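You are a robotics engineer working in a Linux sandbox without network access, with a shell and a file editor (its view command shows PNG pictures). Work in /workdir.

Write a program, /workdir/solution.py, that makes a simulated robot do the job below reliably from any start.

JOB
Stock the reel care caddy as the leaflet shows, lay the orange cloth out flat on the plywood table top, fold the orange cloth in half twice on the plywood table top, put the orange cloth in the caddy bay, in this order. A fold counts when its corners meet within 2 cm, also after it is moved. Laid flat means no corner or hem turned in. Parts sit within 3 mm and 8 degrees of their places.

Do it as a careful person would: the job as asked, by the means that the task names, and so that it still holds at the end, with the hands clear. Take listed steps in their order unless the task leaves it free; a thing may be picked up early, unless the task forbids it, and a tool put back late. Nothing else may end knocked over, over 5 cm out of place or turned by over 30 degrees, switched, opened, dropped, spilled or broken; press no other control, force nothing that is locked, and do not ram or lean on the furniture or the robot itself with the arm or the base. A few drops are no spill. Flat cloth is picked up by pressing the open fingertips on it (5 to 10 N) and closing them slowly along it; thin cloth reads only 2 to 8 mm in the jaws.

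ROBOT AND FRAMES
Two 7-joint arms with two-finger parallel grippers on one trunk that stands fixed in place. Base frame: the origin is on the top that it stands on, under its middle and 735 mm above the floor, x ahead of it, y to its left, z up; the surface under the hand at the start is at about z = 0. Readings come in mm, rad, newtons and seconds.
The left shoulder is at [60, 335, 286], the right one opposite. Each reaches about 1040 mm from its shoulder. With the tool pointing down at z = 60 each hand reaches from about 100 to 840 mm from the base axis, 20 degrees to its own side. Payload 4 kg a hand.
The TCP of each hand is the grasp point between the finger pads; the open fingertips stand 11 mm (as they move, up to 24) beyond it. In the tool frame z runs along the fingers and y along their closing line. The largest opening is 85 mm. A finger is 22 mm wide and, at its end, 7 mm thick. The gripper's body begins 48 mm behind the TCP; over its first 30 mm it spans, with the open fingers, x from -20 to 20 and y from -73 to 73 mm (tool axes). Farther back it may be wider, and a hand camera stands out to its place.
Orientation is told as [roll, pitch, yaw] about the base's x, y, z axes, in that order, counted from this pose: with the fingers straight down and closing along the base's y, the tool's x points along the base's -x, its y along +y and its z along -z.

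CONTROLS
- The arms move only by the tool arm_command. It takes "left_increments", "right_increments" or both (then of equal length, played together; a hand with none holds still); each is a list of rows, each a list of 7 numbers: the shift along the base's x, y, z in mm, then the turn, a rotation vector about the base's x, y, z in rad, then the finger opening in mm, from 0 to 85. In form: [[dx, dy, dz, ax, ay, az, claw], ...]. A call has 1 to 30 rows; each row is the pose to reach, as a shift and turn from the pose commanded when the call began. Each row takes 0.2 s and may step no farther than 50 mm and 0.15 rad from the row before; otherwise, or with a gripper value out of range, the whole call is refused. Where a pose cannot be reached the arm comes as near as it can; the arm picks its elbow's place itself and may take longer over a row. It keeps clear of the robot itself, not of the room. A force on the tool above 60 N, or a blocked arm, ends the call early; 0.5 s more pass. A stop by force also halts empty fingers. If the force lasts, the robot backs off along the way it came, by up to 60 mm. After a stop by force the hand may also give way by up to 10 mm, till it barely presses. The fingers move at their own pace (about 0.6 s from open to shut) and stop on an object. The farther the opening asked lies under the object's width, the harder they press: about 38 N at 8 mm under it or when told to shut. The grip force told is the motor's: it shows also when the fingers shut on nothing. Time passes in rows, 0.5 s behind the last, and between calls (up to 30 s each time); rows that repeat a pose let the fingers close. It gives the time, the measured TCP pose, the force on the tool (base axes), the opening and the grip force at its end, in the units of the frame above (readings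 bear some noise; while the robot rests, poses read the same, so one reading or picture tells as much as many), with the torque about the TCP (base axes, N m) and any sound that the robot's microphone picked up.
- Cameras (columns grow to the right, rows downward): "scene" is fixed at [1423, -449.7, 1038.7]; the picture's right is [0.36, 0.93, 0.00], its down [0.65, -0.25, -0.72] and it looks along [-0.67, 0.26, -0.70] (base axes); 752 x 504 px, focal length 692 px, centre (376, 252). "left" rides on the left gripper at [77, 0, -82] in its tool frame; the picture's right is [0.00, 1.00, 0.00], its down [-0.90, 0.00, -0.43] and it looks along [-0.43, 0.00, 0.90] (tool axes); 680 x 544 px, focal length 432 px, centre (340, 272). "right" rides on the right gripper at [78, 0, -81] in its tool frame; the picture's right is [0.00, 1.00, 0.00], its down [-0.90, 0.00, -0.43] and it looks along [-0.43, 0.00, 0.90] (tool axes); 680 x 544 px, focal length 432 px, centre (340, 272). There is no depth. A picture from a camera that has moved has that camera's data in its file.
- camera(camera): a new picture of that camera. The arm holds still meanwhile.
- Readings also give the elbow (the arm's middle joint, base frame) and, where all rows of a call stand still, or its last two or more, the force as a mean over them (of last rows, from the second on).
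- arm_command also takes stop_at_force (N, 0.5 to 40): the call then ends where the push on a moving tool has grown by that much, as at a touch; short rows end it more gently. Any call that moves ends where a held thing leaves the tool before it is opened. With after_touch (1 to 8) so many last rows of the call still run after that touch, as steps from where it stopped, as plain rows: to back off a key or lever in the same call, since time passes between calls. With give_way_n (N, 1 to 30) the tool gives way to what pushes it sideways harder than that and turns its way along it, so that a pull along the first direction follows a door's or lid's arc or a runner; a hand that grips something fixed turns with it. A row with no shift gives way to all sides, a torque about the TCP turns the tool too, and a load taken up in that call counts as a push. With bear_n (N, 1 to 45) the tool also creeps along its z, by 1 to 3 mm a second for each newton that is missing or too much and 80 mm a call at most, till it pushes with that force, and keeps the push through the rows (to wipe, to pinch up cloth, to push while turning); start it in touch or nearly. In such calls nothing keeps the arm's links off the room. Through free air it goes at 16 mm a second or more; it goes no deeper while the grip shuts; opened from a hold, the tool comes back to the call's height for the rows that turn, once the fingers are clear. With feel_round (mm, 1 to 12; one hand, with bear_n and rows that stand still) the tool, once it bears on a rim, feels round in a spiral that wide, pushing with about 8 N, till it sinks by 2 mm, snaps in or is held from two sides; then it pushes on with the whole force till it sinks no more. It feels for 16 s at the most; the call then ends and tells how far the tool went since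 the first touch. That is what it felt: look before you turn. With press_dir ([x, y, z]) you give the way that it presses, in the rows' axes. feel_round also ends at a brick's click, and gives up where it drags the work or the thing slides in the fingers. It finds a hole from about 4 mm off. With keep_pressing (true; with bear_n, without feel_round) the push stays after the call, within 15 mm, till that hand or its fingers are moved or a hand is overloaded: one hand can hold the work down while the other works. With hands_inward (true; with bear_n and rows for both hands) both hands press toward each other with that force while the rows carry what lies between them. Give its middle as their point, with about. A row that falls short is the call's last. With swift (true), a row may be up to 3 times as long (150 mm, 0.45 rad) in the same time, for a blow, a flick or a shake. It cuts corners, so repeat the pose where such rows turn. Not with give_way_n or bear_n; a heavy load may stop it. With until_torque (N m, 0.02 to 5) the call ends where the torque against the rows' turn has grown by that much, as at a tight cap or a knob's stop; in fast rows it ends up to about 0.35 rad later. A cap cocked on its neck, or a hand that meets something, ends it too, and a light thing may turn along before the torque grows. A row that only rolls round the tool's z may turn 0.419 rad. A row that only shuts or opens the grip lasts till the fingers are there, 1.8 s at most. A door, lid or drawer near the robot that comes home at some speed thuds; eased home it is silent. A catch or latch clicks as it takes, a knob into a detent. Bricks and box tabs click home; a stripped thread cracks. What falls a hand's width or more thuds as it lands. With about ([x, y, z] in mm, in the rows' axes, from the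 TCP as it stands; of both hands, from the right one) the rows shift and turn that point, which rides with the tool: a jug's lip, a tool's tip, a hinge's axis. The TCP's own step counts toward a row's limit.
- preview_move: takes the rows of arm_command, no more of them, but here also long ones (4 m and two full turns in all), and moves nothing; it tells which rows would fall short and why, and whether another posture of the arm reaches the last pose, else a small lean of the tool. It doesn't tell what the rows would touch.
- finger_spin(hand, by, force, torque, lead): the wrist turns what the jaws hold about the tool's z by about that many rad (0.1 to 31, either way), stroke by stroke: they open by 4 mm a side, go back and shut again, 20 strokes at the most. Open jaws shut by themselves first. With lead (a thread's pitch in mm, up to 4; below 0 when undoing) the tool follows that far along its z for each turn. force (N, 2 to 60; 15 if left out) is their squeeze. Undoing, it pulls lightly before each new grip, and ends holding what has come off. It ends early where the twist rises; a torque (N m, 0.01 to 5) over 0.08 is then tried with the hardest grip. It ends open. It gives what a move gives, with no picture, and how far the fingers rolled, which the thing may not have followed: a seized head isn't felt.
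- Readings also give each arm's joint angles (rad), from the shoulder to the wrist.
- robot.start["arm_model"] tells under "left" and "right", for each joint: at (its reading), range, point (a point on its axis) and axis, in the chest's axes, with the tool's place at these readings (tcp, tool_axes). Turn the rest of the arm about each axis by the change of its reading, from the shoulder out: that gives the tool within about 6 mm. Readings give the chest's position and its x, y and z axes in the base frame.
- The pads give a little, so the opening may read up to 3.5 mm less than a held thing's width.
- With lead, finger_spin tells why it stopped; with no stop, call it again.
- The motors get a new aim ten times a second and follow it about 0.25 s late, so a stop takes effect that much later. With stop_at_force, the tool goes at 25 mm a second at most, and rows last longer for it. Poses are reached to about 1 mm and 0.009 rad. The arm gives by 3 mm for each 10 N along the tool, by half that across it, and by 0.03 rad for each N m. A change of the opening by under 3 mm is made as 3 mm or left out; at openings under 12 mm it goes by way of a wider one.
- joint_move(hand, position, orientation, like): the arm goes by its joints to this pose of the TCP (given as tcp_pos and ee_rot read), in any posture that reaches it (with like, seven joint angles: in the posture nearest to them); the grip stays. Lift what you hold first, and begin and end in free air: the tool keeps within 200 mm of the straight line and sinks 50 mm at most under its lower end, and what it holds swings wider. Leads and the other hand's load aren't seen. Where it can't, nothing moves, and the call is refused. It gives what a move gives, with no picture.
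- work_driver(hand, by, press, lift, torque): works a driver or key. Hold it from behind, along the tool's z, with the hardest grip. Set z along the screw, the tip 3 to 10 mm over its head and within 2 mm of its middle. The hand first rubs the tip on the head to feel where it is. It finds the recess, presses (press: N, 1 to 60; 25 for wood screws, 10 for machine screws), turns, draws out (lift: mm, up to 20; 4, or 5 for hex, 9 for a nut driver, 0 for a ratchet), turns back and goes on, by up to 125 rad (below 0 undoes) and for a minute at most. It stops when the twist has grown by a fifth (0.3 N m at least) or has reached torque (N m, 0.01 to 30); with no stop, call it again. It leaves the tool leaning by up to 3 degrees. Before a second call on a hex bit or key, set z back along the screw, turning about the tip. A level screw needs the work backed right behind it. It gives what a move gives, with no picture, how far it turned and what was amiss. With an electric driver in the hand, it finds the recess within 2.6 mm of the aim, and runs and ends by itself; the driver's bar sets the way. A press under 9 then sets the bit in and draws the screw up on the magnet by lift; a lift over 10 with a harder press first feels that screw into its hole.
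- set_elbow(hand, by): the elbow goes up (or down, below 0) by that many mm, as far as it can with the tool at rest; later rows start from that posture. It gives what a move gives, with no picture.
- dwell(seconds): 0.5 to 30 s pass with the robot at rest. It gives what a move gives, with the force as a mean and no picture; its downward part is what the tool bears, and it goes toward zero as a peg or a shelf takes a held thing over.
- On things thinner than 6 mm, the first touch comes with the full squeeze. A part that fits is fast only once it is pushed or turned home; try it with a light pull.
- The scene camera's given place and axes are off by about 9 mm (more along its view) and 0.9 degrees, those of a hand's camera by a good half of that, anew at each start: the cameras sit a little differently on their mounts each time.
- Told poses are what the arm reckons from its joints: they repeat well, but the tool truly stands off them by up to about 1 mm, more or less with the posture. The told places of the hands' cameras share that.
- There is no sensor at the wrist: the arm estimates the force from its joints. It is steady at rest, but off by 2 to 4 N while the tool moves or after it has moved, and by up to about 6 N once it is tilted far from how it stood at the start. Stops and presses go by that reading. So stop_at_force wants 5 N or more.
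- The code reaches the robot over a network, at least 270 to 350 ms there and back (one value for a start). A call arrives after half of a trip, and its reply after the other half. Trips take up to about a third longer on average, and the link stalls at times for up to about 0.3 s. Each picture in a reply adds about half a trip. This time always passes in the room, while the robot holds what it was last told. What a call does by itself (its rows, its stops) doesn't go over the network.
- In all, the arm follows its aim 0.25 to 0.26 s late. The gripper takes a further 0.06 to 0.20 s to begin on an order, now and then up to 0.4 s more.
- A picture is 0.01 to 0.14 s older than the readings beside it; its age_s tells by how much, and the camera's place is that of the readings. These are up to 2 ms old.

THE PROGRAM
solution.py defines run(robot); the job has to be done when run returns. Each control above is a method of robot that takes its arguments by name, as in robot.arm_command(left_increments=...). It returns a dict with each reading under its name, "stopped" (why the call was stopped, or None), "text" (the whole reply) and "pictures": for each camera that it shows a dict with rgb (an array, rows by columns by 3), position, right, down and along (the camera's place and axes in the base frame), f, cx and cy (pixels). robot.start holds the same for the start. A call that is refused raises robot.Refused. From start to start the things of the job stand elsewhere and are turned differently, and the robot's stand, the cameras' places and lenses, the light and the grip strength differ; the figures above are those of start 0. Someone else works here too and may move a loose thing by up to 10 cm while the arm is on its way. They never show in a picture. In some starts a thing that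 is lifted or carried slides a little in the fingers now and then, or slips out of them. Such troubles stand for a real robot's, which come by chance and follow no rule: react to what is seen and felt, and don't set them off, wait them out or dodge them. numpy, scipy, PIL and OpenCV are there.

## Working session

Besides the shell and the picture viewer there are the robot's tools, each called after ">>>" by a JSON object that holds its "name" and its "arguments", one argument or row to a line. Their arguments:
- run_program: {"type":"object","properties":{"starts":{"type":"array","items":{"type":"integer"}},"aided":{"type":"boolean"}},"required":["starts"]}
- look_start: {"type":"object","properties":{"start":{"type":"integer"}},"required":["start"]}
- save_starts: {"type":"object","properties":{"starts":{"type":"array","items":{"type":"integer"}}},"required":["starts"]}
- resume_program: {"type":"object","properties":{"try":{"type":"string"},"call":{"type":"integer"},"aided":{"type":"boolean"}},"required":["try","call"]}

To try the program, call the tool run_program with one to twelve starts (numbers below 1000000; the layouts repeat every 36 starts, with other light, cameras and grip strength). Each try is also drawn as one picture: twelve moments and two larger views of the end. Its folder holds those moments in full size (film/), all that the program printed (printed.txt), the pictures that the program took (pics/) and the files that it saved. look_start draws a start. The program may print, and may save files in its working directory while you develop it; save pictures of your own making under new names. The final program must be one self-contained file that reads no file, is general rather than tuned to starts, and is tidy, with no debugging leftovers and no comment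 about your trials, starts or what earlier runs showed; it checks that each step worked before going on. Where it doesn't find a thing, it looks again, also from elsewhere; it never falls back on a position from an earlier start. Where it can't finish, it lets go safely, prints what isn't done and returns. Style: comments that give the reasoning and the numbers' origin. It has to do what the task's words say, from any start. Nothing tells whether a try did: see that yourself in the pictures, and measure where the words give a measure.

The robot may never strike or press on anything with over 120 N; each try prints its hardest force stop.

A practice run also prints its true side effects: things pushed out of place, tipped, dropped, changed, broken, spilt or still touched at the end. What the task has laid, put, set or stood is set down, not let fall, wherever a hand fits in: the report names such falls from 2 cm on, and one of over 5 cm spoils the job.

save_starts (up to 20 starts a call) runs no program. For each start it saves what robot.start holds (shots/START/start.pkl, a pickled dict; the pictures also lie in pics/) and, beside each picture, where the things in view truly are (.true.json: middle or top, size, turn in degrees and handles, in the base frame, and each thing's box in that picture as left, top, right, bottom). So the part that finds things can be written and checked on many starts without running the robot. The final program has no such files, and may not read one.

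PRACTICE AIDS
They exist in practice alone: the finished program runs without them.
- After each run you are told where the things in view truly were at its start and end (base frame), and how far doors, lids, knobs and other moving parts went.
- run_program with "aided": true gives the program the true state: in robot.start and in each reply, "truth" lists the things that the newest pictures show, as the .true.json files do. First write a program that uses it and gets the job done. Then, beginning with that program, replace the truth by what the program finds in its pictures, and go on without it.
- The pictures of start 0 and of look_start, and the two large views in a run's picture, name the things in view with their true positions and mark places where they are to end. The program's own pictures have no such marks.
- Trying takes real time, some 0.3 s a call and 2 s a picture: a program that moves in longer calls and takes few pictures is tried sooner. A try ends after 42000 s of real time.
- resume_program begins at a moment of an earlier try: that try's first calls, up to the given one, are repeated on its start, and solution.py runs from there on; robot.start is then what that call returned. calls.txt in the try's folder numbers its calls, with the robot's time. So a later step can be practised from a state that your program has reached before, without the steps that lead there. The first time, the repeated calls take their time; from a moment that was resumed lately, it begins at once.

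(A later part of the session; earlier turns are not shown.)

View /workdir/tmp/v.jpg

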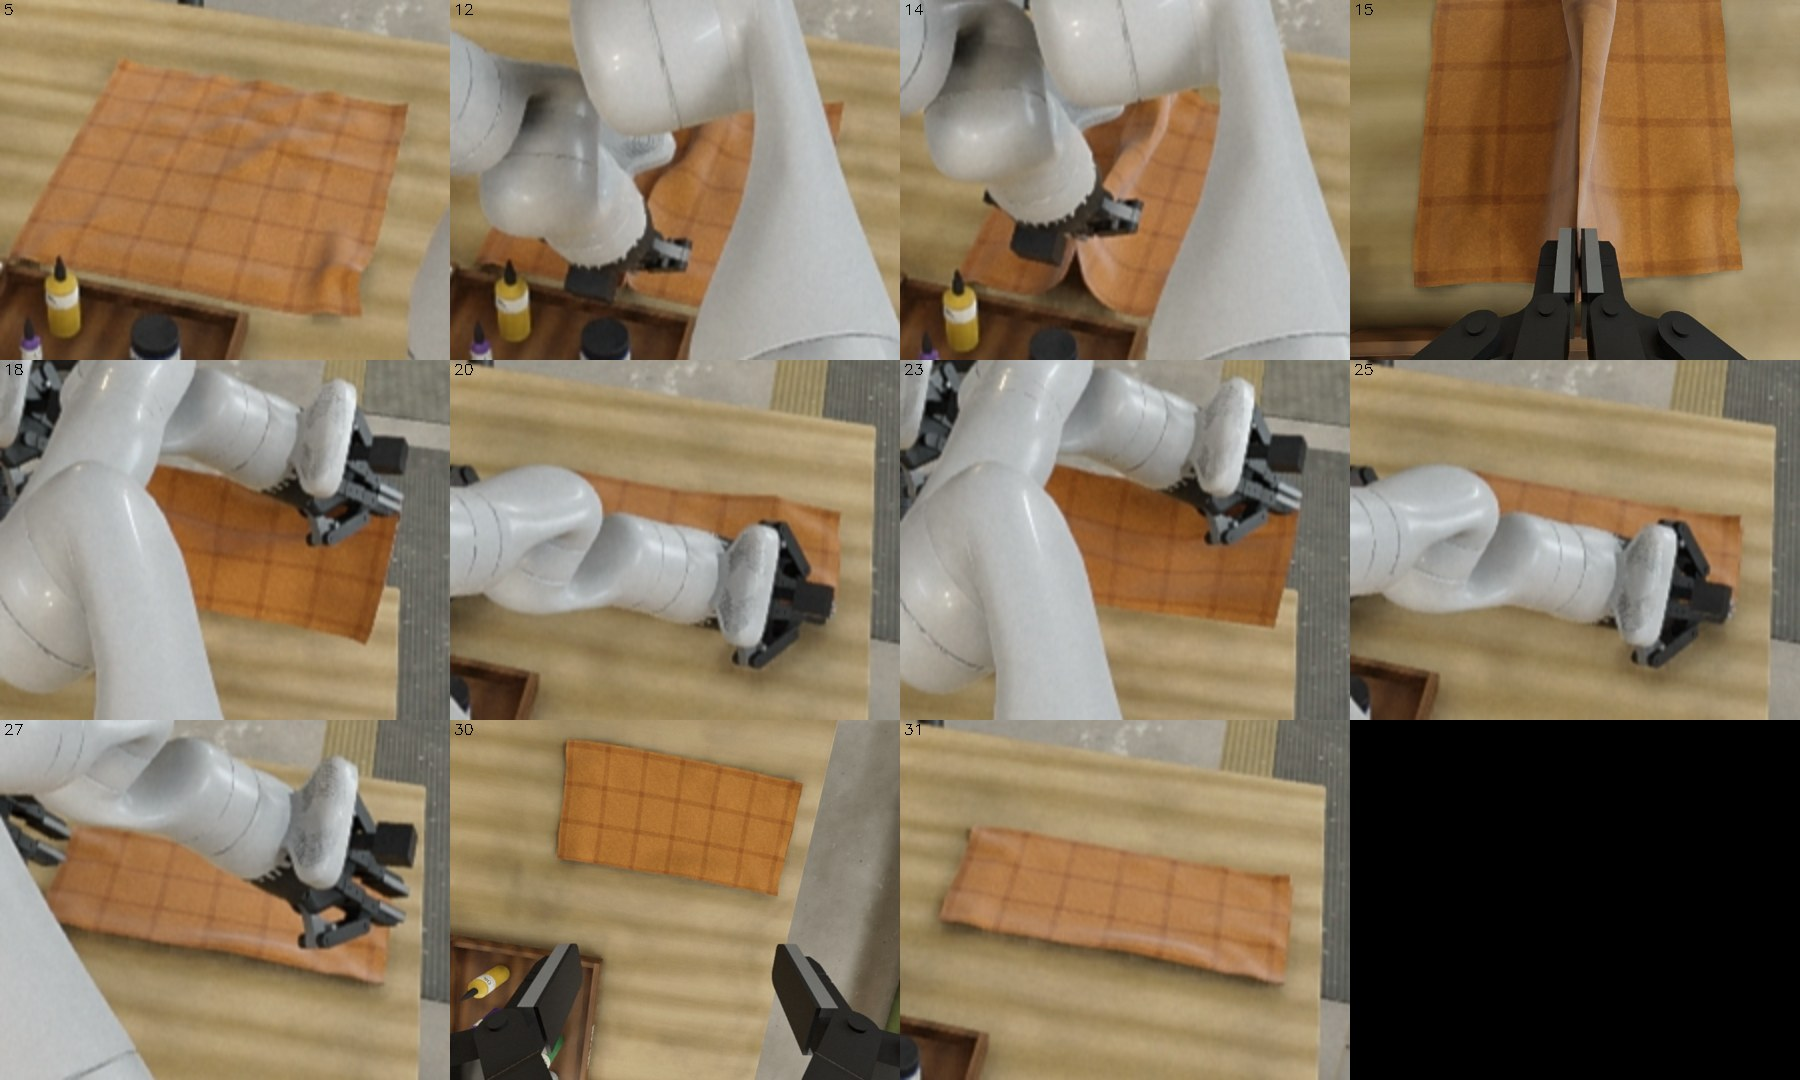

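```bash
cd /workdir; wc -l src/* dev/*.py; cat src/10_head.py src/25_arms.py
```

```text
    80 src/10_head.py
    52 src/20_view.py
   175 src/25_arms.py
   136 src/30_caddy.py
   260 src/40_parts.py
   324 src/50_bench.py
   346 src/60_stock.py
   146 src/70_outline.py
   260 src/75_plan.py
   177 src/77_edge.py
   127 src/80_handling.py
   157 src/82_spread.py
   140 src/85_fold.py
    45 src/90_run.py
    16 dev/crop.py
    16 dev/dry.py
    77 dev/dry2.py
    35 dev/dry3.py
    17 dev/e1.py
    27 dev/e2.py
    33 dev/e3.py
    24 dev/e4.py
    23 dev/evs.py
    23 dev/flats.py
    72 dev/hook.py
    19 dev/l1.py
    19 dev/l2.py
    17 dev/l3.py
    20 dev/l4.py
    24 dev/l5.py
    22 dev/l6.py
     5 dev/l7.py
    11 dev/l8.py
    12 dev/l9.py
   145 dev/lab.py
    12 dev/labx.py
   135 dev/laby.py
    12 dev/lays.py
   101 dev/lib0.py
    13 dev/load.py
    17 dev/looks.py
    44 dev/m1.py
    13 dev/maps.py
    13 dev/mkset.py
    25 dev/mock.py
    17 dev/mont.py
    11 dev/raw.py
    13 dev/rect.py
    32 dev/seq.py
    25 dev/spreads.py
    28 dev/t1.py
    20 dev/t10.py
    19 dev/t11.py
    11 dev/t12.py
    22 dev/t13.py
    23 dev/t14.py
    18 dev/t15.py
    13 dev/t16.py
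    19 dev/t17.py
    29 dev/t2.py
    11 dev/t20.py
    18 dev/t21.py
    18 dev/t22.py
    23 dev/t23.py
    22 dev/t24.py
     7 dev/t25.py
    25 dev/t26.py
    29 dev/t27.py
    12 dev/t28.py
     8 dev/t29.py
    22 dev/t3.py
    12 dev/t30.py
    14 dev/t31.py
    14 dev/t32.py
    15 dev/t33.py
     6 dev/t34.py
    20 dev/t35.py
    38 dev/t36.py
    18 dev/t37.py
    22 dev/t38.py
    17 dev/t39.py
    35 dev/t4.py
    20 dev/t40.py
    10 dev/t41.py
    10 dev/t42.py
    13 dev/t43.py
    20 dev/t44.py
     9 dev/t45.py
    17 dev/t5.py
    27 dev/t6.py
    14 dev/t7.py
    22 dev/t8.py
    14 dev/t9.py
    98 dev/vis1.py
    19 dev/x1.py
    31 dev/x2.py
    13 dev/x3.py
    37 dev/x4.py
    20 dev/x5.py
    15 dev/x6.py
   108 dev/x7.py
    51 dev/x8.py
  4741 total
"""Stock the reel care caddy, spread the orange cloth, fold it twice and lay it in the bay.

Lengths are in mm and angles in rad unless a name says degrees. Caddy coordinates are
(u, v, z): from the caddy's middle, u along the rack toward its smallest hole, v toward
the rack and the leaflet behind it, z up from the table.
"""
import contextlib
import functools
import itertools
from collections import namedtuple

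import cv2
import numpy as np
from scipy.ndimage import (binary_fill_holes, distance_transform_edt, gaussian_filter1d,
                           map_coordinates, maximum_filter1d)
from scipy.optimize import least_squares, minimize
from scipy.spatial.transform import Rotation as Rot

UP = np.array([0.0, 0.0, 1.0])
HANDS = ("left", "right")


class Trouble(Exception):
    """A step can't be finished; the text says what is missing."""


def unit(v):
    v = np.asarray(v, float)
    return v / np.maximum(np.linalg.norm(v, axis=-1, keepdims=True), 1e-9)


def dist(a, b):
    return float(np.linalg.norm(np.asarray(a, float) - np.asarray(b, float)))


def at(p, z):
    """The point over p at the height z."""
    return np.array([p[0], p[1], z], float)


def heading(v):
    return float(np.arctan2(v[1], v[0]))


def toward(angle):
    return np.array([np.cos(angle), np.sin(angle), 0.0])


def wrap(angle, period=2 * np.pi):
    return (angle + period / 2) % period - period / 2


def turn(angle):
    c, s = np.cos(angle), np.sin(angle)
    return np.array([[c, -s, 0.0], [s, c, 0.0], [0.0, 0.0, 1.0]])


def to_base(pose, points):
    """Points of a frame that lies at pose (x, y, yaw) on the table, in the base frame."""
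    return np.asarray(points, float) @ turn(pose[2]).T + at(pose, 0)


def from_base(pose, points):
    return (np.asarray(points, float) - at(pose, 0)) @ turn(pose[2])


def fit_line(points):
    """Middle, direction (from the first point to the last) and scatter of the points."""
    middle = points.mean(0)
    _, spread, axes = np.linalg.svd(points - middle, full_matrices=False)
    return (middle, axes[0] * np.sign(axes[0] @ (points[-1] - points[0])),
            spread[1] / np.sqrt(len(points)))


def grid(centre, half, step, z):
    """Level grid of points: rows run along y, columns along x."""
    x, y = np.meshgrid(*(np.arange(-h, h + step / 2, step) for h in half))
    return np.stack([x + centre[0], y + centre[1], np.full(x.shape, float(z))], -1)


# ---------------------------------------------------------------------------- the arms

# A pose is [x, y, z, facing, lean x, lean y, opening]: facing is the heading of the tool's
# x (the camera's side), lean the way and the angle that the fingers point off plumb.
SHOULDER = {"left": np.array([60.0, 335.0, 286.0]), "right": np.array([60.0, -335.0, 286.0])}
WRIST_BACK = 310.0      # from the TCP back to the wrist's centre, by the arm model
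LONGEST = 712.0         # shoulder to wrist; the straight arm has 735 and is singular there
SHORTEST = 255.0        # the elbow's limit allows 243
CAMERA, CAMERA_PITCH = np.array([77.5, 0.0, -81.5]), 0.445
WIDE = 85.0
DOWN_AXES = np.diag([-1.0, 1.0, -1.0])   # the tool's axes at roll = pitch = yaw = 0


def pose_at(p, facing, lean=(0, 0), opening=WIDE):
    return np.array([p[0], p[1], p[2], facing, lean[0], lean[1], opening], float)


def changed(pose, z=None, opening=None, by=(0, 0, 0)):
    pose = pose + [*by, 0, 0, 0, 0]
    pose[2] = pose[2] if z is None else z
    pose[6] = pose[6] if opening is None else opening
    return pose


def leaning(pose):
    return cv2.Rodrigues(np.array([pose[5], -pose[4], 0.0]))[0]


def axes_of(pose):
    c, s = np.cos(pose[3]), np.sin(pose[3])
    return leaning(pose) @ np.array([[c, s, 0.0], [s, -c, 0.0], [0.0, 0.0, -1.0]])


def pose_of(p, R, opening):
    """The pose that has the tool's axes R."""
    pose = pose_at(p, 0, unit(R[:2, 2]) * np.arccos(np.clip(-R[2, 2], -1, 1)), opening)
    pose[3] = heading(leaning(pose).T @ R[:, 0])
    return pose


def wrist_of(pose):
    return pose[:3] - WRIST_BACK * axes_of(pose)[:, 2]


def tip_drop(pose):
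    """How far the fingertips' lowest corner lies under the TCP; they advance as they close."""
    x, y, z = axes_of(pose)[2]
    return -z * (24 - 13 * (max(pose[6] - 10, 0) / 75) ** 2) + 11 * abs(x) + (pose[6] / 2 + 7) * abs(y)


def outward(hand, p):
    """Level direction from the hand's shoulder to the point."""
    return unit(at(p[:3] - SHOULDER[hand], 0))


def least_lean(hand, p, way):
    """The least lean toward way that keeps the wrist in reach (cosine rule); inf if none does."""
    d = p[:3] - SHOULDER[hand]
    need = (d @ d + WRIST_BACK ** 2 - LONGEST ** 2) / (2 * WRIST_BACK)
    most = np.hypot(d @ way, d[2])
    if need > most:
        return np.inf
    return max(0.0, np.arcsin(max(need / most, -1.0)) - np.arctan2(-d[2], d @ way))


def reaching(hand, pose):
    """The pose, leaning away from the shoulder by as much more as the arm needs to get there."""
    way = outward(hand, pose)
    for extra in np.arange(0, 1.3, 0.02):
        tried = pose + [0, 0, 0, 0, *(extra * way[:2]), 0]
        if dist(wrist_of(tried), SHOULDER[hand]) <= LONGEST + 0.5:
            break
    return tried


def unwound(hand, poses):
    """The poses with their facings counted from the far side: the last joint has its stop where
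    the camera faces the shoulder, so the hand must never turn past there."""
    poses = np.array(poses)
    out = np.array([heading(outward(hand, pose)) for pose in poses])
    poses[:, 3] = out + wrap(poses[:, 3] - out)
    return poses


def parking(hand):
    return pose_at((380, np.sign(SHOULDER[hand][1]) * 400, 450), 0)


class Rig:
    """Both arms and their cameras, moved by absolute poses."""

    def __init__(self, robot):
        self.robot, self.read = robot, robot.start
        self.opening = dict.fromkeys(HANDS, WIDE)
        self.mount = {hand: np.zeros(6) for hand in HANDS}

    def width(self, hand):
        return self.read[hand + "_gripper_width"]

    def force(self, hand):
        return np.array(self.read[hand + "_force"], float)

    def pose(self, hand):
        R = Rot.from_euler("xyz", self.read[hand + "_ee_rot"]).as_matrix() @ DOWN_AXES
        return pose_of(self.read[hand + "_tcp_pos"], R, self.opening[hand])

    def note(self, reply):
        self.read = {**self.read, **reply}
        return reply["stopped"]

    def move(self, ways, step=45.0, **options):
        """Pass through each hand's poses, in step with the other; gives why it stopped."""
        # One more row at the end lets the arm come to rest before it is read.
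        knots = {hand: unwound(hand, [self.pose(hand), *way, way[-1]]) for hand, way in ways.items()}
        counts = 1
        for knot in knots.values():
            change = np.diff(knot, axis=0)
            angle = np.abs(change[:, 3]) + np.linalg.norm(change[:, 4:6], axis=1)
            shift = np.linalg.norm(change[:, :3], axis=1)
            counts = np.maximum(counts, np.ceil(np.maximum(shift / step, angle / 0.13)))
        rows = {hand: [changed(a + (b - a) * (k + 1) / n, opening=b[6])
                       for a, b, n in zip(knot, knot[1:], counts) for k in range(int(n))]
                for hand, knot in knots.items()}
        for first in range(0, int(counts.sum()), 30):
            call, openings = {}, dict(self.opening)
            for hand, poses in rows.items():
                now, poses = self.pose(hand), poses[first:first + 30]
                call[hand + "_increments"] = [
                    [*(pose[:3] - now[:3]).tolist(),
                     *Rot.from_matrix(axes_of(pose) @ axes_of(now).T).as_rotvec().tolist(),
                     float(pose[6])] for pose in poses]
                self.opening[hand] = poses[-1][6]
            try:
                stopped = self.note(self.robot.arm_command(**call, **options))
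            except self.robot.Refused as refusal:   # the call before has fallen short
                self.opening = openings
                return str(refusal)
            if stopped:
                return stopped
        return None

    def go(self, hand, *poses, **options):
        return self.move({hand: poses}, **options)

    def feel_down(self, hand, pose, force):
        """Go to the pose till something is touched; True if it was reached."""
        # The force is reckoned from the joints and jumps at times: a real touch stops it twice.
        return not (self.go(hand, pose, stop_at_force=force)
                    and (self.force(hand)[2] > 5 or self.go(hand, pose, stop_at_force=force)))

    def unwind(self, hand):
        """Park by the joints, with the elbow up and the wrist in the middle of its range."""
        pose = parking(hand)
        angles = Rot.from_matrix(axes_of(pose) @ DOWN_AXES).as_euler("xyz")
        # It is refused while the other arm is in the way.
        with contextlib.suppress(self.robot.Refused):
            self.note(self.robot.joint_move(hand=hand, position=pose[:3].tolist(),
                                            orientation=angles.tolist(),
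                                            like=[0, 0.3, 0, 1.3, 0, 1.4, 0]))

    def raise_elbow(self, hand, height):
        sunk = height - self.read[hand + "_elbow"][2]
        if sunk > 30:
            with contextlib.suppress(self.robot.Refused):
                self.note(self.robot.set_elbow(hand=hand, by=float(sunk)))

    def wait(self, seconds):
        self.note(self.robot.dwell(seconds=seconds))

    def look(self, hand):
        reply = self.robot.camera(camera=hand)
        self.note(reply)
        return View(reply["pictures"][hand], self.mount[hand])
```

```bash
cd /workdir; cat src/75_plan.py
```

```text
# ------------------------------------------------------- planning to hang and lay the cloth

PINCH = 40.0            # opening of a pinch; it takes half of that up into the jaws
PINCH_INSET = 31.0      # from a corner along its hem: nearer, the outer finger curls the corner under

# One way to hang the cloth from two pinches and lay it down: the span between them, how far
# behind them it comes to lie, its length then, how much farther back its lower hem lands, and the
# pinches' path (behind and over their last place). Down a slope the hem trails from its first
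# touch, and the drag pulls it straight. For the fold they pass over the lower half, and come back.
Drape = namedtuple("Drape", "span behind length landing path")
SPREAD = Drape(200.0, 295.0, SIDE, 40.0, ((375, 323), (315, 273), (55, 40), (15, 18), (0, 14)))
FOLD = Drape(210.0, 146.0, SIDE / 2, -85.0, ((-110, 320), (-79, 280), (154, 145), (135, 128),
                                             (90, 103), (45, 62), (12, 25), (0, 14)))

# Where the held line comes to rest: its middle, its heading, and the way the cloth trails.
Lane = namedtuple("Lane", "middle heading trail")
Spot = namedtuple("Spot", "cost point closing")


def fingertip(pose):
    """The spot that the shut fingers pinch: of leaning ones it is toward their lower edge."""
    x, _, z = axes_of(pose).T
    return pose[:3] + 24 * z - 8 * np.clip(x[2] / 0.15, -1, 1) * x


def tips_at(point, facing, lean, opening=0.0):
    pose = pose_at(point, facing, lean, opening)
    return changed(pose, by=point - fingertip(pose))


def touching(point, facing, lean, opening):
    """The pose whose fingertips just touch one layer of cloth there."""
    pose = tips_at(point, facing, lean, opening)
    return changed(pose, z=point[2] + 1 + tip_drop(pose))


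def toward_each_other(poses):
    """For each hand, the part along its jaws of the way toward the other hand."""
    middle = np.mean([pose[:3] for pose in poses.values()], 0)
    jaws = {hand: at(axes_of(pose)[:, 1], 0) for hand, pose in poses.items()}
    return {hand: jaws[hand] * (jaws[hand] @ unit(at(middle - pose[:3], 0))) for hand, pose in poses.items()}


def workable(bench, poses, margin=8):
    return (all(can_take(hand, pose) and bench.clearance(hand, pose) > margin
                for hand, pose in poses.items()) and (len(poses) < 2 or gap_between(poses) > 6))


def cheapest(options, count=None):
    return sorted(options, key=lambda option: option[0])[:count]


def least_cost(options, most):
    return min([most, *(option[0] for option in options)])


def pinch_poses(bench, hand, spots, sides=(-1, 1)):
    """(cost, pose) of pinches there. Both fingertips must touch, so they lean only sideways."""
    options = []
    for (cost, point, closing), side in itertools.product(spots, sides):
        facing = closing + side * np.pi / 2
        floors = floor_under(bench.frame(), point + np.outer([-1, 0, 1], toward(closing)) * (PINCH / 2 + 14))
        if (twist(hand, pose_at(point, facing)) < TWIST and dist(point[:2], SHOULDER[hand][:2]) < 940
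                and floors.max() == floors.min() < RACK_Z):
            for lean in np.radians(np.arange(-42, 43, 7)):
                pose = touching(at(point, floors[0]), facing, toward(facing) * lean, PINCH)
                # Bench.clearance takes the bay as filled to the brim.
                if workable(bench, {hand: changed(pose, by=UP * RACK_Z * (floors[0] > 0))}, 4):
                    options.append((cost + 3 * lean ** 2 + 0.03 * twist(hand, pose) ** 2, pose))
    return cheapest(options)


def pinch_pairs(bench, ends, count, sides=(-1, 1)):
    """The cheapest (cost, poses by hand) for a hand at one of the spots of each end."""
    pairs = []
    for order in (ends, ends[::-1]):
        left, right = (pinch_poses(bench, *job, sides)[:16] for job in zip(HANDS, order))
        pairs += [(a[0] + b[0], dict(zip(HANDS, (a[1], b[1])))) for a in left for b in right]
    return list(itertools.islice((pair for pair in cheapest(pairs) if gap_between(pair[1]) > 12), count))


def corner_spots(outline, corner, partner, offset):
    """Pinches that far from the tip along its hem, with both fingertips on the cloth."""
    hem = max((turn(side * np.pi / 4) @ corner.inward for side in (-1, 1)),
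              key=lambda hem: hem @ (partner - corner.point))
    wanted = corner.point + hem * offset
    points, spots = grid(wanted, (45, 45), 3, 0).reshape(-1, 3), []
    for turned in np.radians(np.arange(-90, 90, 22.5)):
        closing = heading(hem) + turned
        pads = np.array([toward(closing) * s * (PINCH / 2 + 5) + toward(closing + np.pi / 2) * t
                         for s in (-1, 0, 1) for t in (-10, 10)])
        good = points[(outline.inside(points[:, None] + pads) > 2).all(1)]
        if len(good):
            away = np.linalg.norm(good - wanted, axis=1)
            # A ridge along the hem would leave the hem creased under; one across it doesn't.
            spots.append(Spot(away.min() / 30 + 2 * abs(turned), good[away.argmin()], closing))
    return spots


def hem_pinches(bench, quad, outline=None):
    """Pinch pairs at the ends of the quad's first hem, with the cameras turned off the cloth."""
    along, ends = unit(at(quad[1] - quad[0], 0)), []
    for corner, way in ((quad[0], along), (quad[1], -along)):
        # 13 mm inside the hem, the whole width of the fingertips is on the cloth.
        points = [at(corner, 0) + way * (PINCH_INSET + more) + np.cross(UP, along) * (13 + more / 2)
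                  for more in range(0, 30, 2)]
        covered = (p for p in points if outline is None or outline.inside(p - way * (PINCH / 2 + 3)) > 2)
        ends.append([Spot(0, next(covered, points[-1]), heading(along))])
    return pinch_pairs(bench, ends, 2, (-1,))


def each_hem(quad):
    return [np.roll(quad, k, 0) for k in range(4)]


def laid_quad(lane, drape):
    """The corners as the cloth lies then, counterclockwise."""
    return rectangle(lane.middle + lane.trail * (drape.behind - drape.length), lane.trail, drape.length, SIDE)


def rectangle(hem, axis, length, width):
    """The corners, counterclockwise, beginning with the two of the hem whose middle is given."""
    return to_base([*hem[:2], heading(axis)],
                   [[s * length, t * width / 2, 0] for s, t in ((0, 1), (0, -1), (1, -1), (1, 1))])


def laying(lane, drape):
    return [(lane.middle + lane.trail * back + UP * up, lane.heading) for back, up in drape.path]


class Hold:
    """The hands on the cloth as one frame. A rigid hold keeps the leans of its pinches and only
    nods about their line; otherwise the hands lean as little as they can."""

    def __init__(self, poses, rigid=True):
        self.hands, self.rigid = list(poses), rigid
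        tips = np.array([fingertip(pose) for pose in poses.values()])
        self.middle, self.span = at(tips.mean(0), 0), dist(tips[0, :2], tips[-1, :2])
        self.heading = heading(tips[-1] - tips[0]) if self.span else poses[self.hands[0]][3]
        self.facings = [pose[3] - self.heading for pose in poses.values()]
        self.leans = [turn(-self.heading) @ at(pose[4:6], 0) * rigid for pose in poses.values()]

    def poses(self, middle, angle):
        """The hands' poses with the pinches' middle there and their line at that heading."""
        along, across = toward(angle), toward(angle + np.pi / 2)
        for apart in [0] if self.rigid else np.arange(0, 0.9, 0.08):
            poses = {}
            for hand, side, facing, lean in zip(self.hands, (-1, 1), self.facings, self.leans):
                point = middle + along * side * self.span / 2
                way = outward(hand, point)
                way = across * np.sign(across @ way) if self.rigid else way
                for extra in np.arange(0, 1.3, 0.05):
                    pose = tips_at(point, angle + facing, turn(angle) @ lean + way * extra - along * side * apart)
                    if dist(wrist_of(pose), SHOULDER[hand]) <= LONGEST:
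                        break
                poses[hand] = pose
            if len(poses) < 2 or gap_between(poses) > 12:
                break
        return poses

    def turns_over(self, body, lane):
        """1 if cloth that lies toward body from the pinches is turned over in that lane, else -1."""
        return -np.cross(toward(self.heading), body)[2] * np.cross(toward(lane.heading), lane.trail)[2]

    def way_to(self, bench, lane, drape):
        """The (middle, heading) places from the pinches up, over and down the lane; or None."""
        last = self.heading + wrap(lane.heading - self.heading)
        down = laying(lane._replace(heading=last), drape)
        over = [(self.middle + at(down[0][0] - self.middle, 0) * t, self.heading + (last - self.heading) * t)
                for t in np.linspace(0, 1, 7)]

        def brushes(places):
            return bench.over_tall_things(np.array([p + toward(angle) * SIDE * t for p, angle in places
                                                    for t in np.linspace(-0.5, 0.5, 7)]))

        z = drape.path[0][1] + 15 + TALLEST * brushes(over[1:])
        way = ([(at(self.middle, up), self.heading) for up in (40, z / 2)]
               + [(at(p, z), angle) for p, angle in over] + down)
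        checks = [down[-1], *down[:3], way[5], way[2], (at(lane.middle, 130), last)]   # and to leave
        if brushes(down[:3]) or not all(workable(bench, self.poses(*place), 4) for place in checks):
            return None
        return way


class Lanes:
    """The places where cloth can be laid in one way, best first. then(lane) is the cost of
    taking it up from there for the next step."""

    def __init__(self, bench, drape, then):
        self.bench, self.drape, self.then = bench, drape, functools.cache(lambda k: then(self.all[k][1]))
        middles = bench.cells[::4, ::4].reshape(-1, 3)
        middles, self.all = middles[bench.cloth_room(middles) > 25], []
        # From the left hand's pinch to the right hand's is the base's -y, give or take 105 degrees.
        for angle, side in itertools.product(np.radians(np.arange(-195, 16, 15)), (-1, 1)):
            trail = np.cross(UP, toward(angle)) * side
            quad = laid_quad(Lane(np.zeros(3), angle, trail), drape)
            room, landing = (bench.cloth_room(middles[:, None] + border_of(quad, 5) + trail * back).min(1)
                             for back in (0, drape.landing))
            cost = np.maximum(60 - np.minimum(room, landing + 15), 0) / 20 + 100 * (room < 28) + 100 * (landing < 15)
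            for hand, end in zip(HANDS, (-0.5, 0.5)):
                # With the fingers plumb an arm reaches 720 mm; in the air it may lean for more.
                for back, easy in ((0, 700), (drape.path[0][0], 840)):
                    point = middles + toward(angle) * end * drape.span + trail * back
                    reach = np.linalg.norm((point - SHOULDER[hand])[:, :2], axis=1)
                    cost += (np.maximum(np.maximum(reach - easy, 430 - reach), 0) / 130) ** 2
                cost += (np.linalg.norm((middles + quad.mean(0) - SHOULDER[hand])[:, :2], axis=1) / 800) ** 4
            self.all += [(cost[k], Lane(middles[k], angle, trail)) for k in np.argsort(cost)[:10] if cost[k] < 15]
        self.all = cheapest(self.all)

    def best(self, hold, extra=lambda lane: 0):
        """(cost, lane, way) of the best one that these hands can follow; extra is a further cost."""
        best = 50.0, None, None
        for cost, k in cheapest((cost + 0.25 * abs(wrap(lane.heading - hold.heading)) + extra(lane), k)
                                for k, (cost, lane) in enumerate(self.all)):
            if cost > best[0] - 0.3:
                break
            way = hold.way_to(self.bench, self.all[k][1], self.drape)
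            if way and cost + self.then(k) < best[0]:
                best = cost + self.then(k), self.all[k][1], way
        return best


def fold_plans(bench, lanes, quad, outline=None):
    """(cost, quad, poses, lane, way) to fold the cloth from the quad's first hem. The lower half
    lands face down, so that the pinched face is outside and the fingers aren't folded in."""
    plans = []
    for cost, poses in hem_pinches(bench, quad, outline):
        hold = Hold(poses)
        hold.span -= PINCH
        extra, lane, way = lanes.best(hold, lambda lane: 100 * (hold.turns_over(axis_of(quad), lane) > 0))
        if lane:
            return [(cost + extra, quad, poses, lane, way)]
    return plans


def fold_places(bench, lanes):
    """(cost, quad) of places from which the flat cloth can be folded, also if it lies a bit off."""
    middles, leans, places = bench.cells[::2, ::2].reshape(-1, 3), np.radians(np.arange(-42, 43, 7)), []
    middles = middles[bench.cloth_room(middles) > 20]
    for angle in np.radians(np.arange(0, 360, 15)):
        axis = toward(angle)
        quad = rectangle(np.zeros(3), axis, SIDE, SIDE)
        wrists = (WRIST_BACK + 24) * (np.outer(np.cos(leans), UP) + np.outer(np.sin(leans), axis))

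        def strain(hand, corner):
            pinches = middles + corner * (1 - 2 * PINCH_INSET / SIDE) + axis * 13
            spans = np.linalg.norm(pinches[:, None] + wrists - SHOULDER[hand], axis=2)
            return np.where(spans < LONGEST, 3 * leans ** 2 + np.maximum(spans - LONGEST + 30, 0) / 15, 100).min(1)

        room = bench.cloth_room(middles[:, None] + border_of(quad, 8)).min(1)
        cost = np.minimum(*(sum(map(strain, HANDS, ends)) for ends in (quad[:2], quad[1::-1])))
        cost += np.maximum(35 - room, 0) / 15 + 100 * (room < 12)
        for k in np.argsort(cost)[:60:6]:
            plans = fold_plans(bench, lanes, middles[k] + quad) if cost[k] < 10 else []
            if plans:
                places.append((cost[k] + plans[0][0], middles[k] + quad))
                break
    return cheapest(places, 5)
```

```bash
cd /workdir; cat src/80_handling.py src/82_spread.py
```

```text
# ------------------------------------------------------------------ handling the cloth

class Handling:
    """The looks and moves that all work on the cloth is made of."""

    def __init__(self, rig, bench):
        self.rig, self.bench = rig, bench
        self.spot = None      # where the cloth was last seen or laid

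    def alone(self, hand, goal):
        """One hand goes to the goal, the other out of its way."""
        return travel_both(self.rig, self.bench, {hand: goal, other(hand): parking(other(hand))})

    def view_of(self, spot, height):
        """(hand, view) of the spot from that height, or from the next that is clear; or None."""
        hand = nearer_hand(spot)
        for height in range(height, 601, 40):
            pose = overlook(hand, spot, height, 0.25)
            if pose is not None and self.bench.clearance(hand, pose) > 15 and self.alone(hand, pose):
                view = self.rig.look(hand)
                self.bench.find_edge(hand, view)
                return hand, view
        return None

    def look_at(self, spot, height):
        seen = self.view_of(spot, height)
        return seen and see_cloth(self.bench, *seen, spot)

    def look(self, height=520):
        """Look down on the cloth till a picture shows all of it; search the table if need be."""
        spots = [to_base(self.bench.frame(), (u, v, 0)) for u, v in
                 ((380, 0), (380, -250), (380, 250), (0, -250), (-380, 0))]
        spots = [self.spot] * (self.spot is not None) + spots
        for _ in range(9):
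            outline = self.look_at(spots.pop(0), height) if spots else None
            if outline is not None:
                self.spot = outline.centre
                if outline.whole or height == 600:
                    return outline
                spots.insert(0, outline.centre)
            height = 600
        raise Trouble("the cloth wasn't found")

    def holding(self, hand):
        return self.rig.opening[hand] == 0 and self.rig.width(hand) > 1.1

    def touch_down(self, poses):
        """Bring the fingertips to 5 mm over these poses; False if they can't get there."""
        hover = {hand: reaching(hand, changed(pose, by=70 * UP)) for hand, pose in poses.items()}
        if not travel_both(self.rig, self.bench, {hand: hover.get(hand, parking(hand)) for hand in HANDS}):
            return False
        for up, step in ((22, 45), (5, 8)):
            self.rig.move({hand: [changed(pose, by=up * UP)] for hand, pose in poses.items()}, step)
        return True

    def bear(self, changes, force, steps):
        """Press the fingertips on the table while each hand goes to its (opening, shift)."""
        ways = {}
        for hand, (opening, shift) in changes.items():
            here = self.rig.pose(hand)
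            ways[hand] = [here] * 7    # the push takes over a second to build up
            for share in np.minimum(np.arange(1, steps + 3) / steps, 1):
                pose = changed(here, opening=here[6] + (opening - here[6]) * share, by=shift * share)
                ways[hand].append(changed(pose, by=UP * (tip_drop(pose) - tip_drop(here))))
        self.rig.move(ways, bear_n=force, press_dir=[0, 0, -1])

    def pinch(self, poses, rigid=True):
        """Press the open fingertips on the cloth and close them slowly; gives the hold or None."""
        rig = self.rig
        if not self.touch_down(poses):
            return None
        # The cloth between two hands can't stretch: the inner fingertips stay where they are.
        self.bear({hand: (0, way * PINCH / 2) for hand, way in toward_each_other(poses).items()}, 8, 5)
        hold = Hold({hand: rig.pose(hand) for hand in poses}, rigid)
        rig.move({hand: [changed(rig.pose(hand), by=12 * UP)] for hand in poses})
        if all(map(self.holding, poses)):
            return hold
        self.smooth_out(poses)
        return None

    def withdraw(self, hands, opening, away=np.zeros(3)):
        rig = self.rig
        rig.move({hand: [changed(rig.pose(hand), opening=opening)] * 2
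                  + [reaching(hand, changed(rig.pose(hand), opening=opening, by=by))
                     for by in (away + 15 * UP, away + 100 * UP)] for hand in hands}, 25)

    def smooth_out(self, hands):
        """Undo the pinches: the fingertips press on the cloth as they open, and pull it flat."""
        rig, opening = self.rig, PINCH + 8
        rig.move({hand: [changed(rig.pose(hand), by=-8 * UP)] for hand in hands}, 8)
        ways = toward_each_other({hand: rig.pose(hand) for hand in hands})
        self.bear({hand: (opening, -way * opening / 2) for hand, way in ways.items()}, 5, 6)
        self.withdraw(hands, opening)

    def follow(self, ways, step):
        """Carry the cloth along each hand's poses. Where it slips out of a hand the call ends;
        then go on, so that the other hand still lays it down."""
        hand, first = next(iter(ways)), 0
        for _ in range(3):
            stopped = self.rig.move({hand: way[first:] for hand, way in ways.items()}, step)
            if "left the tool" not in (stopped or ""):
                break
            spans = [dist(pose[:3], self.rig.pose(hand)[:3]) for pose in ways[hand][first:]]
            first += min(np.argmin(spans) + 1, len(spans) - 1)

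    def carry(self, hold, places, step=22.0):
        """Move the hold through these (middle, heading) places."""
        stations = [hold.poses(*place) for place in places]
        self.follow({hand: [poses[hand] for poses in stations] for hand in hold.hands}, step)
        hold.middle, hold.heading = places[-1]

    def slide(self, jobs):
        """Slide the cloth for the best of these (cost, quad, target), with two fingertips pressed
        on it; gives that target and the angle turned, or None."""
        rig, plan = self.rig, slide_plan(self.bench, jobs)
        if plan is None or not self.touch_down({plan[0]: plan[1][0]}):
            return None
        hand, poses, target = plan
        for first in range(0, len(poses) - 1, 12):   # so many fit in one call
            here = rig.pose(hand)
            way = [changed(pose, by=UP * (here[2] - poses[first][2])) for pose in poses[first + 1:first + 13]]
            rig.go(hand, *[here] * 5, *way, step=30, bear_n=5, press_dir=[0, 0, -1])
        rig.go(hand, *(reaching(hand, changed(rig.pose(hand), by=up * UP)) for up in (25, 70)))
        self.spot = target.mean(0)
        return target, poses[-1][3] - poses[0][3]


# ----------------------------------------------------------------- spreading the cloth

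PATIENCE = 2400.0       # seconds after which no new attempt is begun


class Spreading(Handling):
    """Lays the cloth out flat, where it can be taken up for the first fold."""

    def __init__(self, rig, bench):
        super().__init__(rig, bench)
        self.front = UP       # the way to the hem that was held last, if any
        self.chance = np.random.default_rng(0)   # so that a choice that fails isn't repeated
        self.lanes = Lanes(bench, SPREAD, lambda lane: least_cost(
            [pair for hem in each_hem(laid_quad(lane, SPREAD)) for pair in hem_pinches(bench, hem)], 5))

    def stretch(self, hold):
        """Move the hands apart till the cloth between them is taut."""
        rig, along, widest = self.rig, toward(hold.heading), 1.3 * SIDE
        for _ in range(8):
            hold.span = widest
            rig.move({hand: [pose] for hand, pose in hold.poses(hold.middle, hold.heading).items()},
                     22, stop_at_force=6)
            hold.span = dist(*(fingertip(rig.pose(hand)) for hand in HANDS))
            pull = (rig.force("left") - rig.force("right")) @ along / 2
            if pull > 2.5 or hold.span > widest - 5 or not all(map(self.holding, HANDS)):
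                break
        hold.span -= 4 + 2 * max(pull, 0)   # the arms give by about 1 mm a newton each

    def lay(self, hold, way, lane):
        """Follow the way that Hold.way_to gave, or its end; its last five places are the lane."""
        self.carry(hold, way[:-4])
        self.rig.wait(0.5)   # till it hangs still
        self.carry(hold, way[-4:], 18)
        self.spot, self.front = laid_quad(lane, SPREAD).mean(0), -lane.trail

    def spread_plans(self, outline, flip):
        """Ways to hang the cloth from two tips, best first: neighbouring true corners are best.
        flip is the merit of laying it with its other face up."""
        pairs, plans = [], []
        for a, b in itertools.combinations(outline.corners(), 2):
            apart = dist(a.point, b.point) / SIDE
            merit = a.score + b.score + 0.7 * min(apart, 1) - 8 * max(apart - 1.03, 0)
            pairs += [(self.chance.normal(0, 0.05) - merit, a, b)] * (apart > 0.4)
        for flaw, a, b in cheapest(pairs):
            if flaw + 0.15 > least_cost(plans, np.inf):
                break
            ends = [corner_spots(outline, a, b.point, PINCH_INSET), corner_spots(outline, b, a.point, PINCH_INSET)]
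            for cost, poses in pinch_pairs(self.bench, ends, 2):
                hold = Hold(poses, False)
                hold.span, body = max(hold.span, 220), (outline.centre - hold.middle) / 80

                def over(lane):
                    return np.clip(hold.turns_over(body, lane), -1, 1)

                extra, lane, way = self.lanes.best(hold, lambda lane: abs(flip) - flip * over(lane))
                if lane:
                    plans.append((flaw + 0.1 * cost + 0.05 * extra, poses, lane, way, over(lane)))
        return cheapest(plans)

    def spread(self, outline, flip):
        """Hang the cloth from two pinches, stretch it and lay it down."""
        plans = self.spread_plans(outline, flip)
        if not plans:
            self.drag(outline)
            return
        _, poses, lane, way, turned_over = plans[0]
        hold = self.pinch(poses, False)
        if hold is None:
            return
        easiest = min(range(2, len(way) - 4), key=lambda k: max(
            dist(way[k][0], shoulder) for shoulder in SHOULDER.values()))
        self.carry(hold, way[:easiest + 1])
        if all(map(self.holding, HANDS)):
            self.stretch(hold)
        self.lay(hold, way[easiest:], lane)
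        if turned_over > 0.3:
            self.withdraw(HANDS, 16, -30 * lane.trail)   # brushes the held hem forward
        else:
            self.smooth_out(HANDS)

    def drag(self, outline):
        """With one hand, hang the cloth from a tip and lay it where both arms reach it."""
        options = [(cost - 3 * corner.score, hand, pose) for corner in outline.corners() for hand in HANDS
                   for cost, pose in pinch_poses(self.bench, hand, corner_spots(
                       outline, corner, outline.centre, 15))[:2]]
        for _, hand, pose in cheapest(options, 8):
            _, lane, way = self.lanes.best(Hold({hand: pose}, False))
            if lane:
                hold = self.pinch({hand: pose}, False)
                if hold:
                    self.lay(hold, way, lane)
                    self.withdraw([hand], PINCH)
                return
        raise Trouble("the cloth lies where no hand can pinch it")

    def sweep(self, point, lack):
        """Brush what is turned over there outward with the shut fingertips, and press it flat."""
        rig, out, options = self.rig, unit(lack), []
        ends = [point - lack * 2 - out * 30, point - out * 9]
        for hand, turned, far, tilt in itertools.product(HANDS, (0, -1, 1), np.arange(0, 1, 0.1), (0, 0.3)):
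            lean = outward(hand, point) * far + out * tilt
            poses = [touching(at(p, 0), heading(outward(hand, point)) + turned, lean, 0) for p in ends]
            if all(workable(self.bench, {hand: changed(pose, by=UP * up)}, 2)
                   for pose in poses for up in (0, 40)):
                options.append((far + tilt + 0.1 * abs(turned), hand, poses))
        for _, hand, (first, last) in cheapest(options, 1):
            if self.alone(hand, changed(first, by=40 * UP)):
                rig.go(hand, changed(first, by=6 * UP), changed(last, by=4 * UP), step=12)
                self.bear({hand: (0, out * 4)}, 5, 1)
                rig.go(hand, changed(rig.pose(hand), by=40 * UP))

    def tidy(self, outline):
        """Turn out the corners and hems of cloth that is nearly flat; gives its outline once it
        lies flat, else None."""
        def total(faults):
            return sum(np.linalg.norm(lack) for _, lack in faults)

        earlier = None
        # A crease springs back to 55 degrees when ironed, which leaves a corner 8 mm short.
        for allowed in (7, 12, 12):
            square = outline.square(self.front)
            if square is None:
                break
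            faults = [(point, outline.lack_at(point)) for a, b in zip(square, np.roll(square, 1, 0))
                      for point in np.linspace(a, b, 5)[1:-1]]
            faults = [fault for fault in faults if total([fault]) > 12]
            # Seen aslant a raised corner seems to lie flat, so look at each from straight above.
            for corner in square:
                if earlier is None or any(dist(corner, point) < 100 for point, _ in earlier):
                    fault = corner, (self.look_at(corner, 220) or outline).lack_at(corner)
                    faults += [fault] * int(total([fault]) > allowed)
            if not faults:
                return outline
            if earlier and total(faults) > total(earlier) - 8:
                break
            for fault in faults:
                self.sweep(*fault)
            outline, earlier = self.look(), faults
        return None

    def flatten(self, anew):
        """Spread the cloth till it lies flat, at least once if anew; gives its outline then."""
        if anew:
            self.spread(self.look(), -6.0)
        while self.rig.read["clock"] < PATIENCE:
            outline = self.look()
            if outline.square(self.front) is None:
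                self.spread(outline, -6.0)
                continue
            flat = self.tidy(outline)
            if flat:
                return flat
            # What brushing doesn't turn out is tucked under, and must be brought to the top.
            self.spread(self.look(), 6.0)
        raise Trouble("the cloth doesn't come to lie flat")
```

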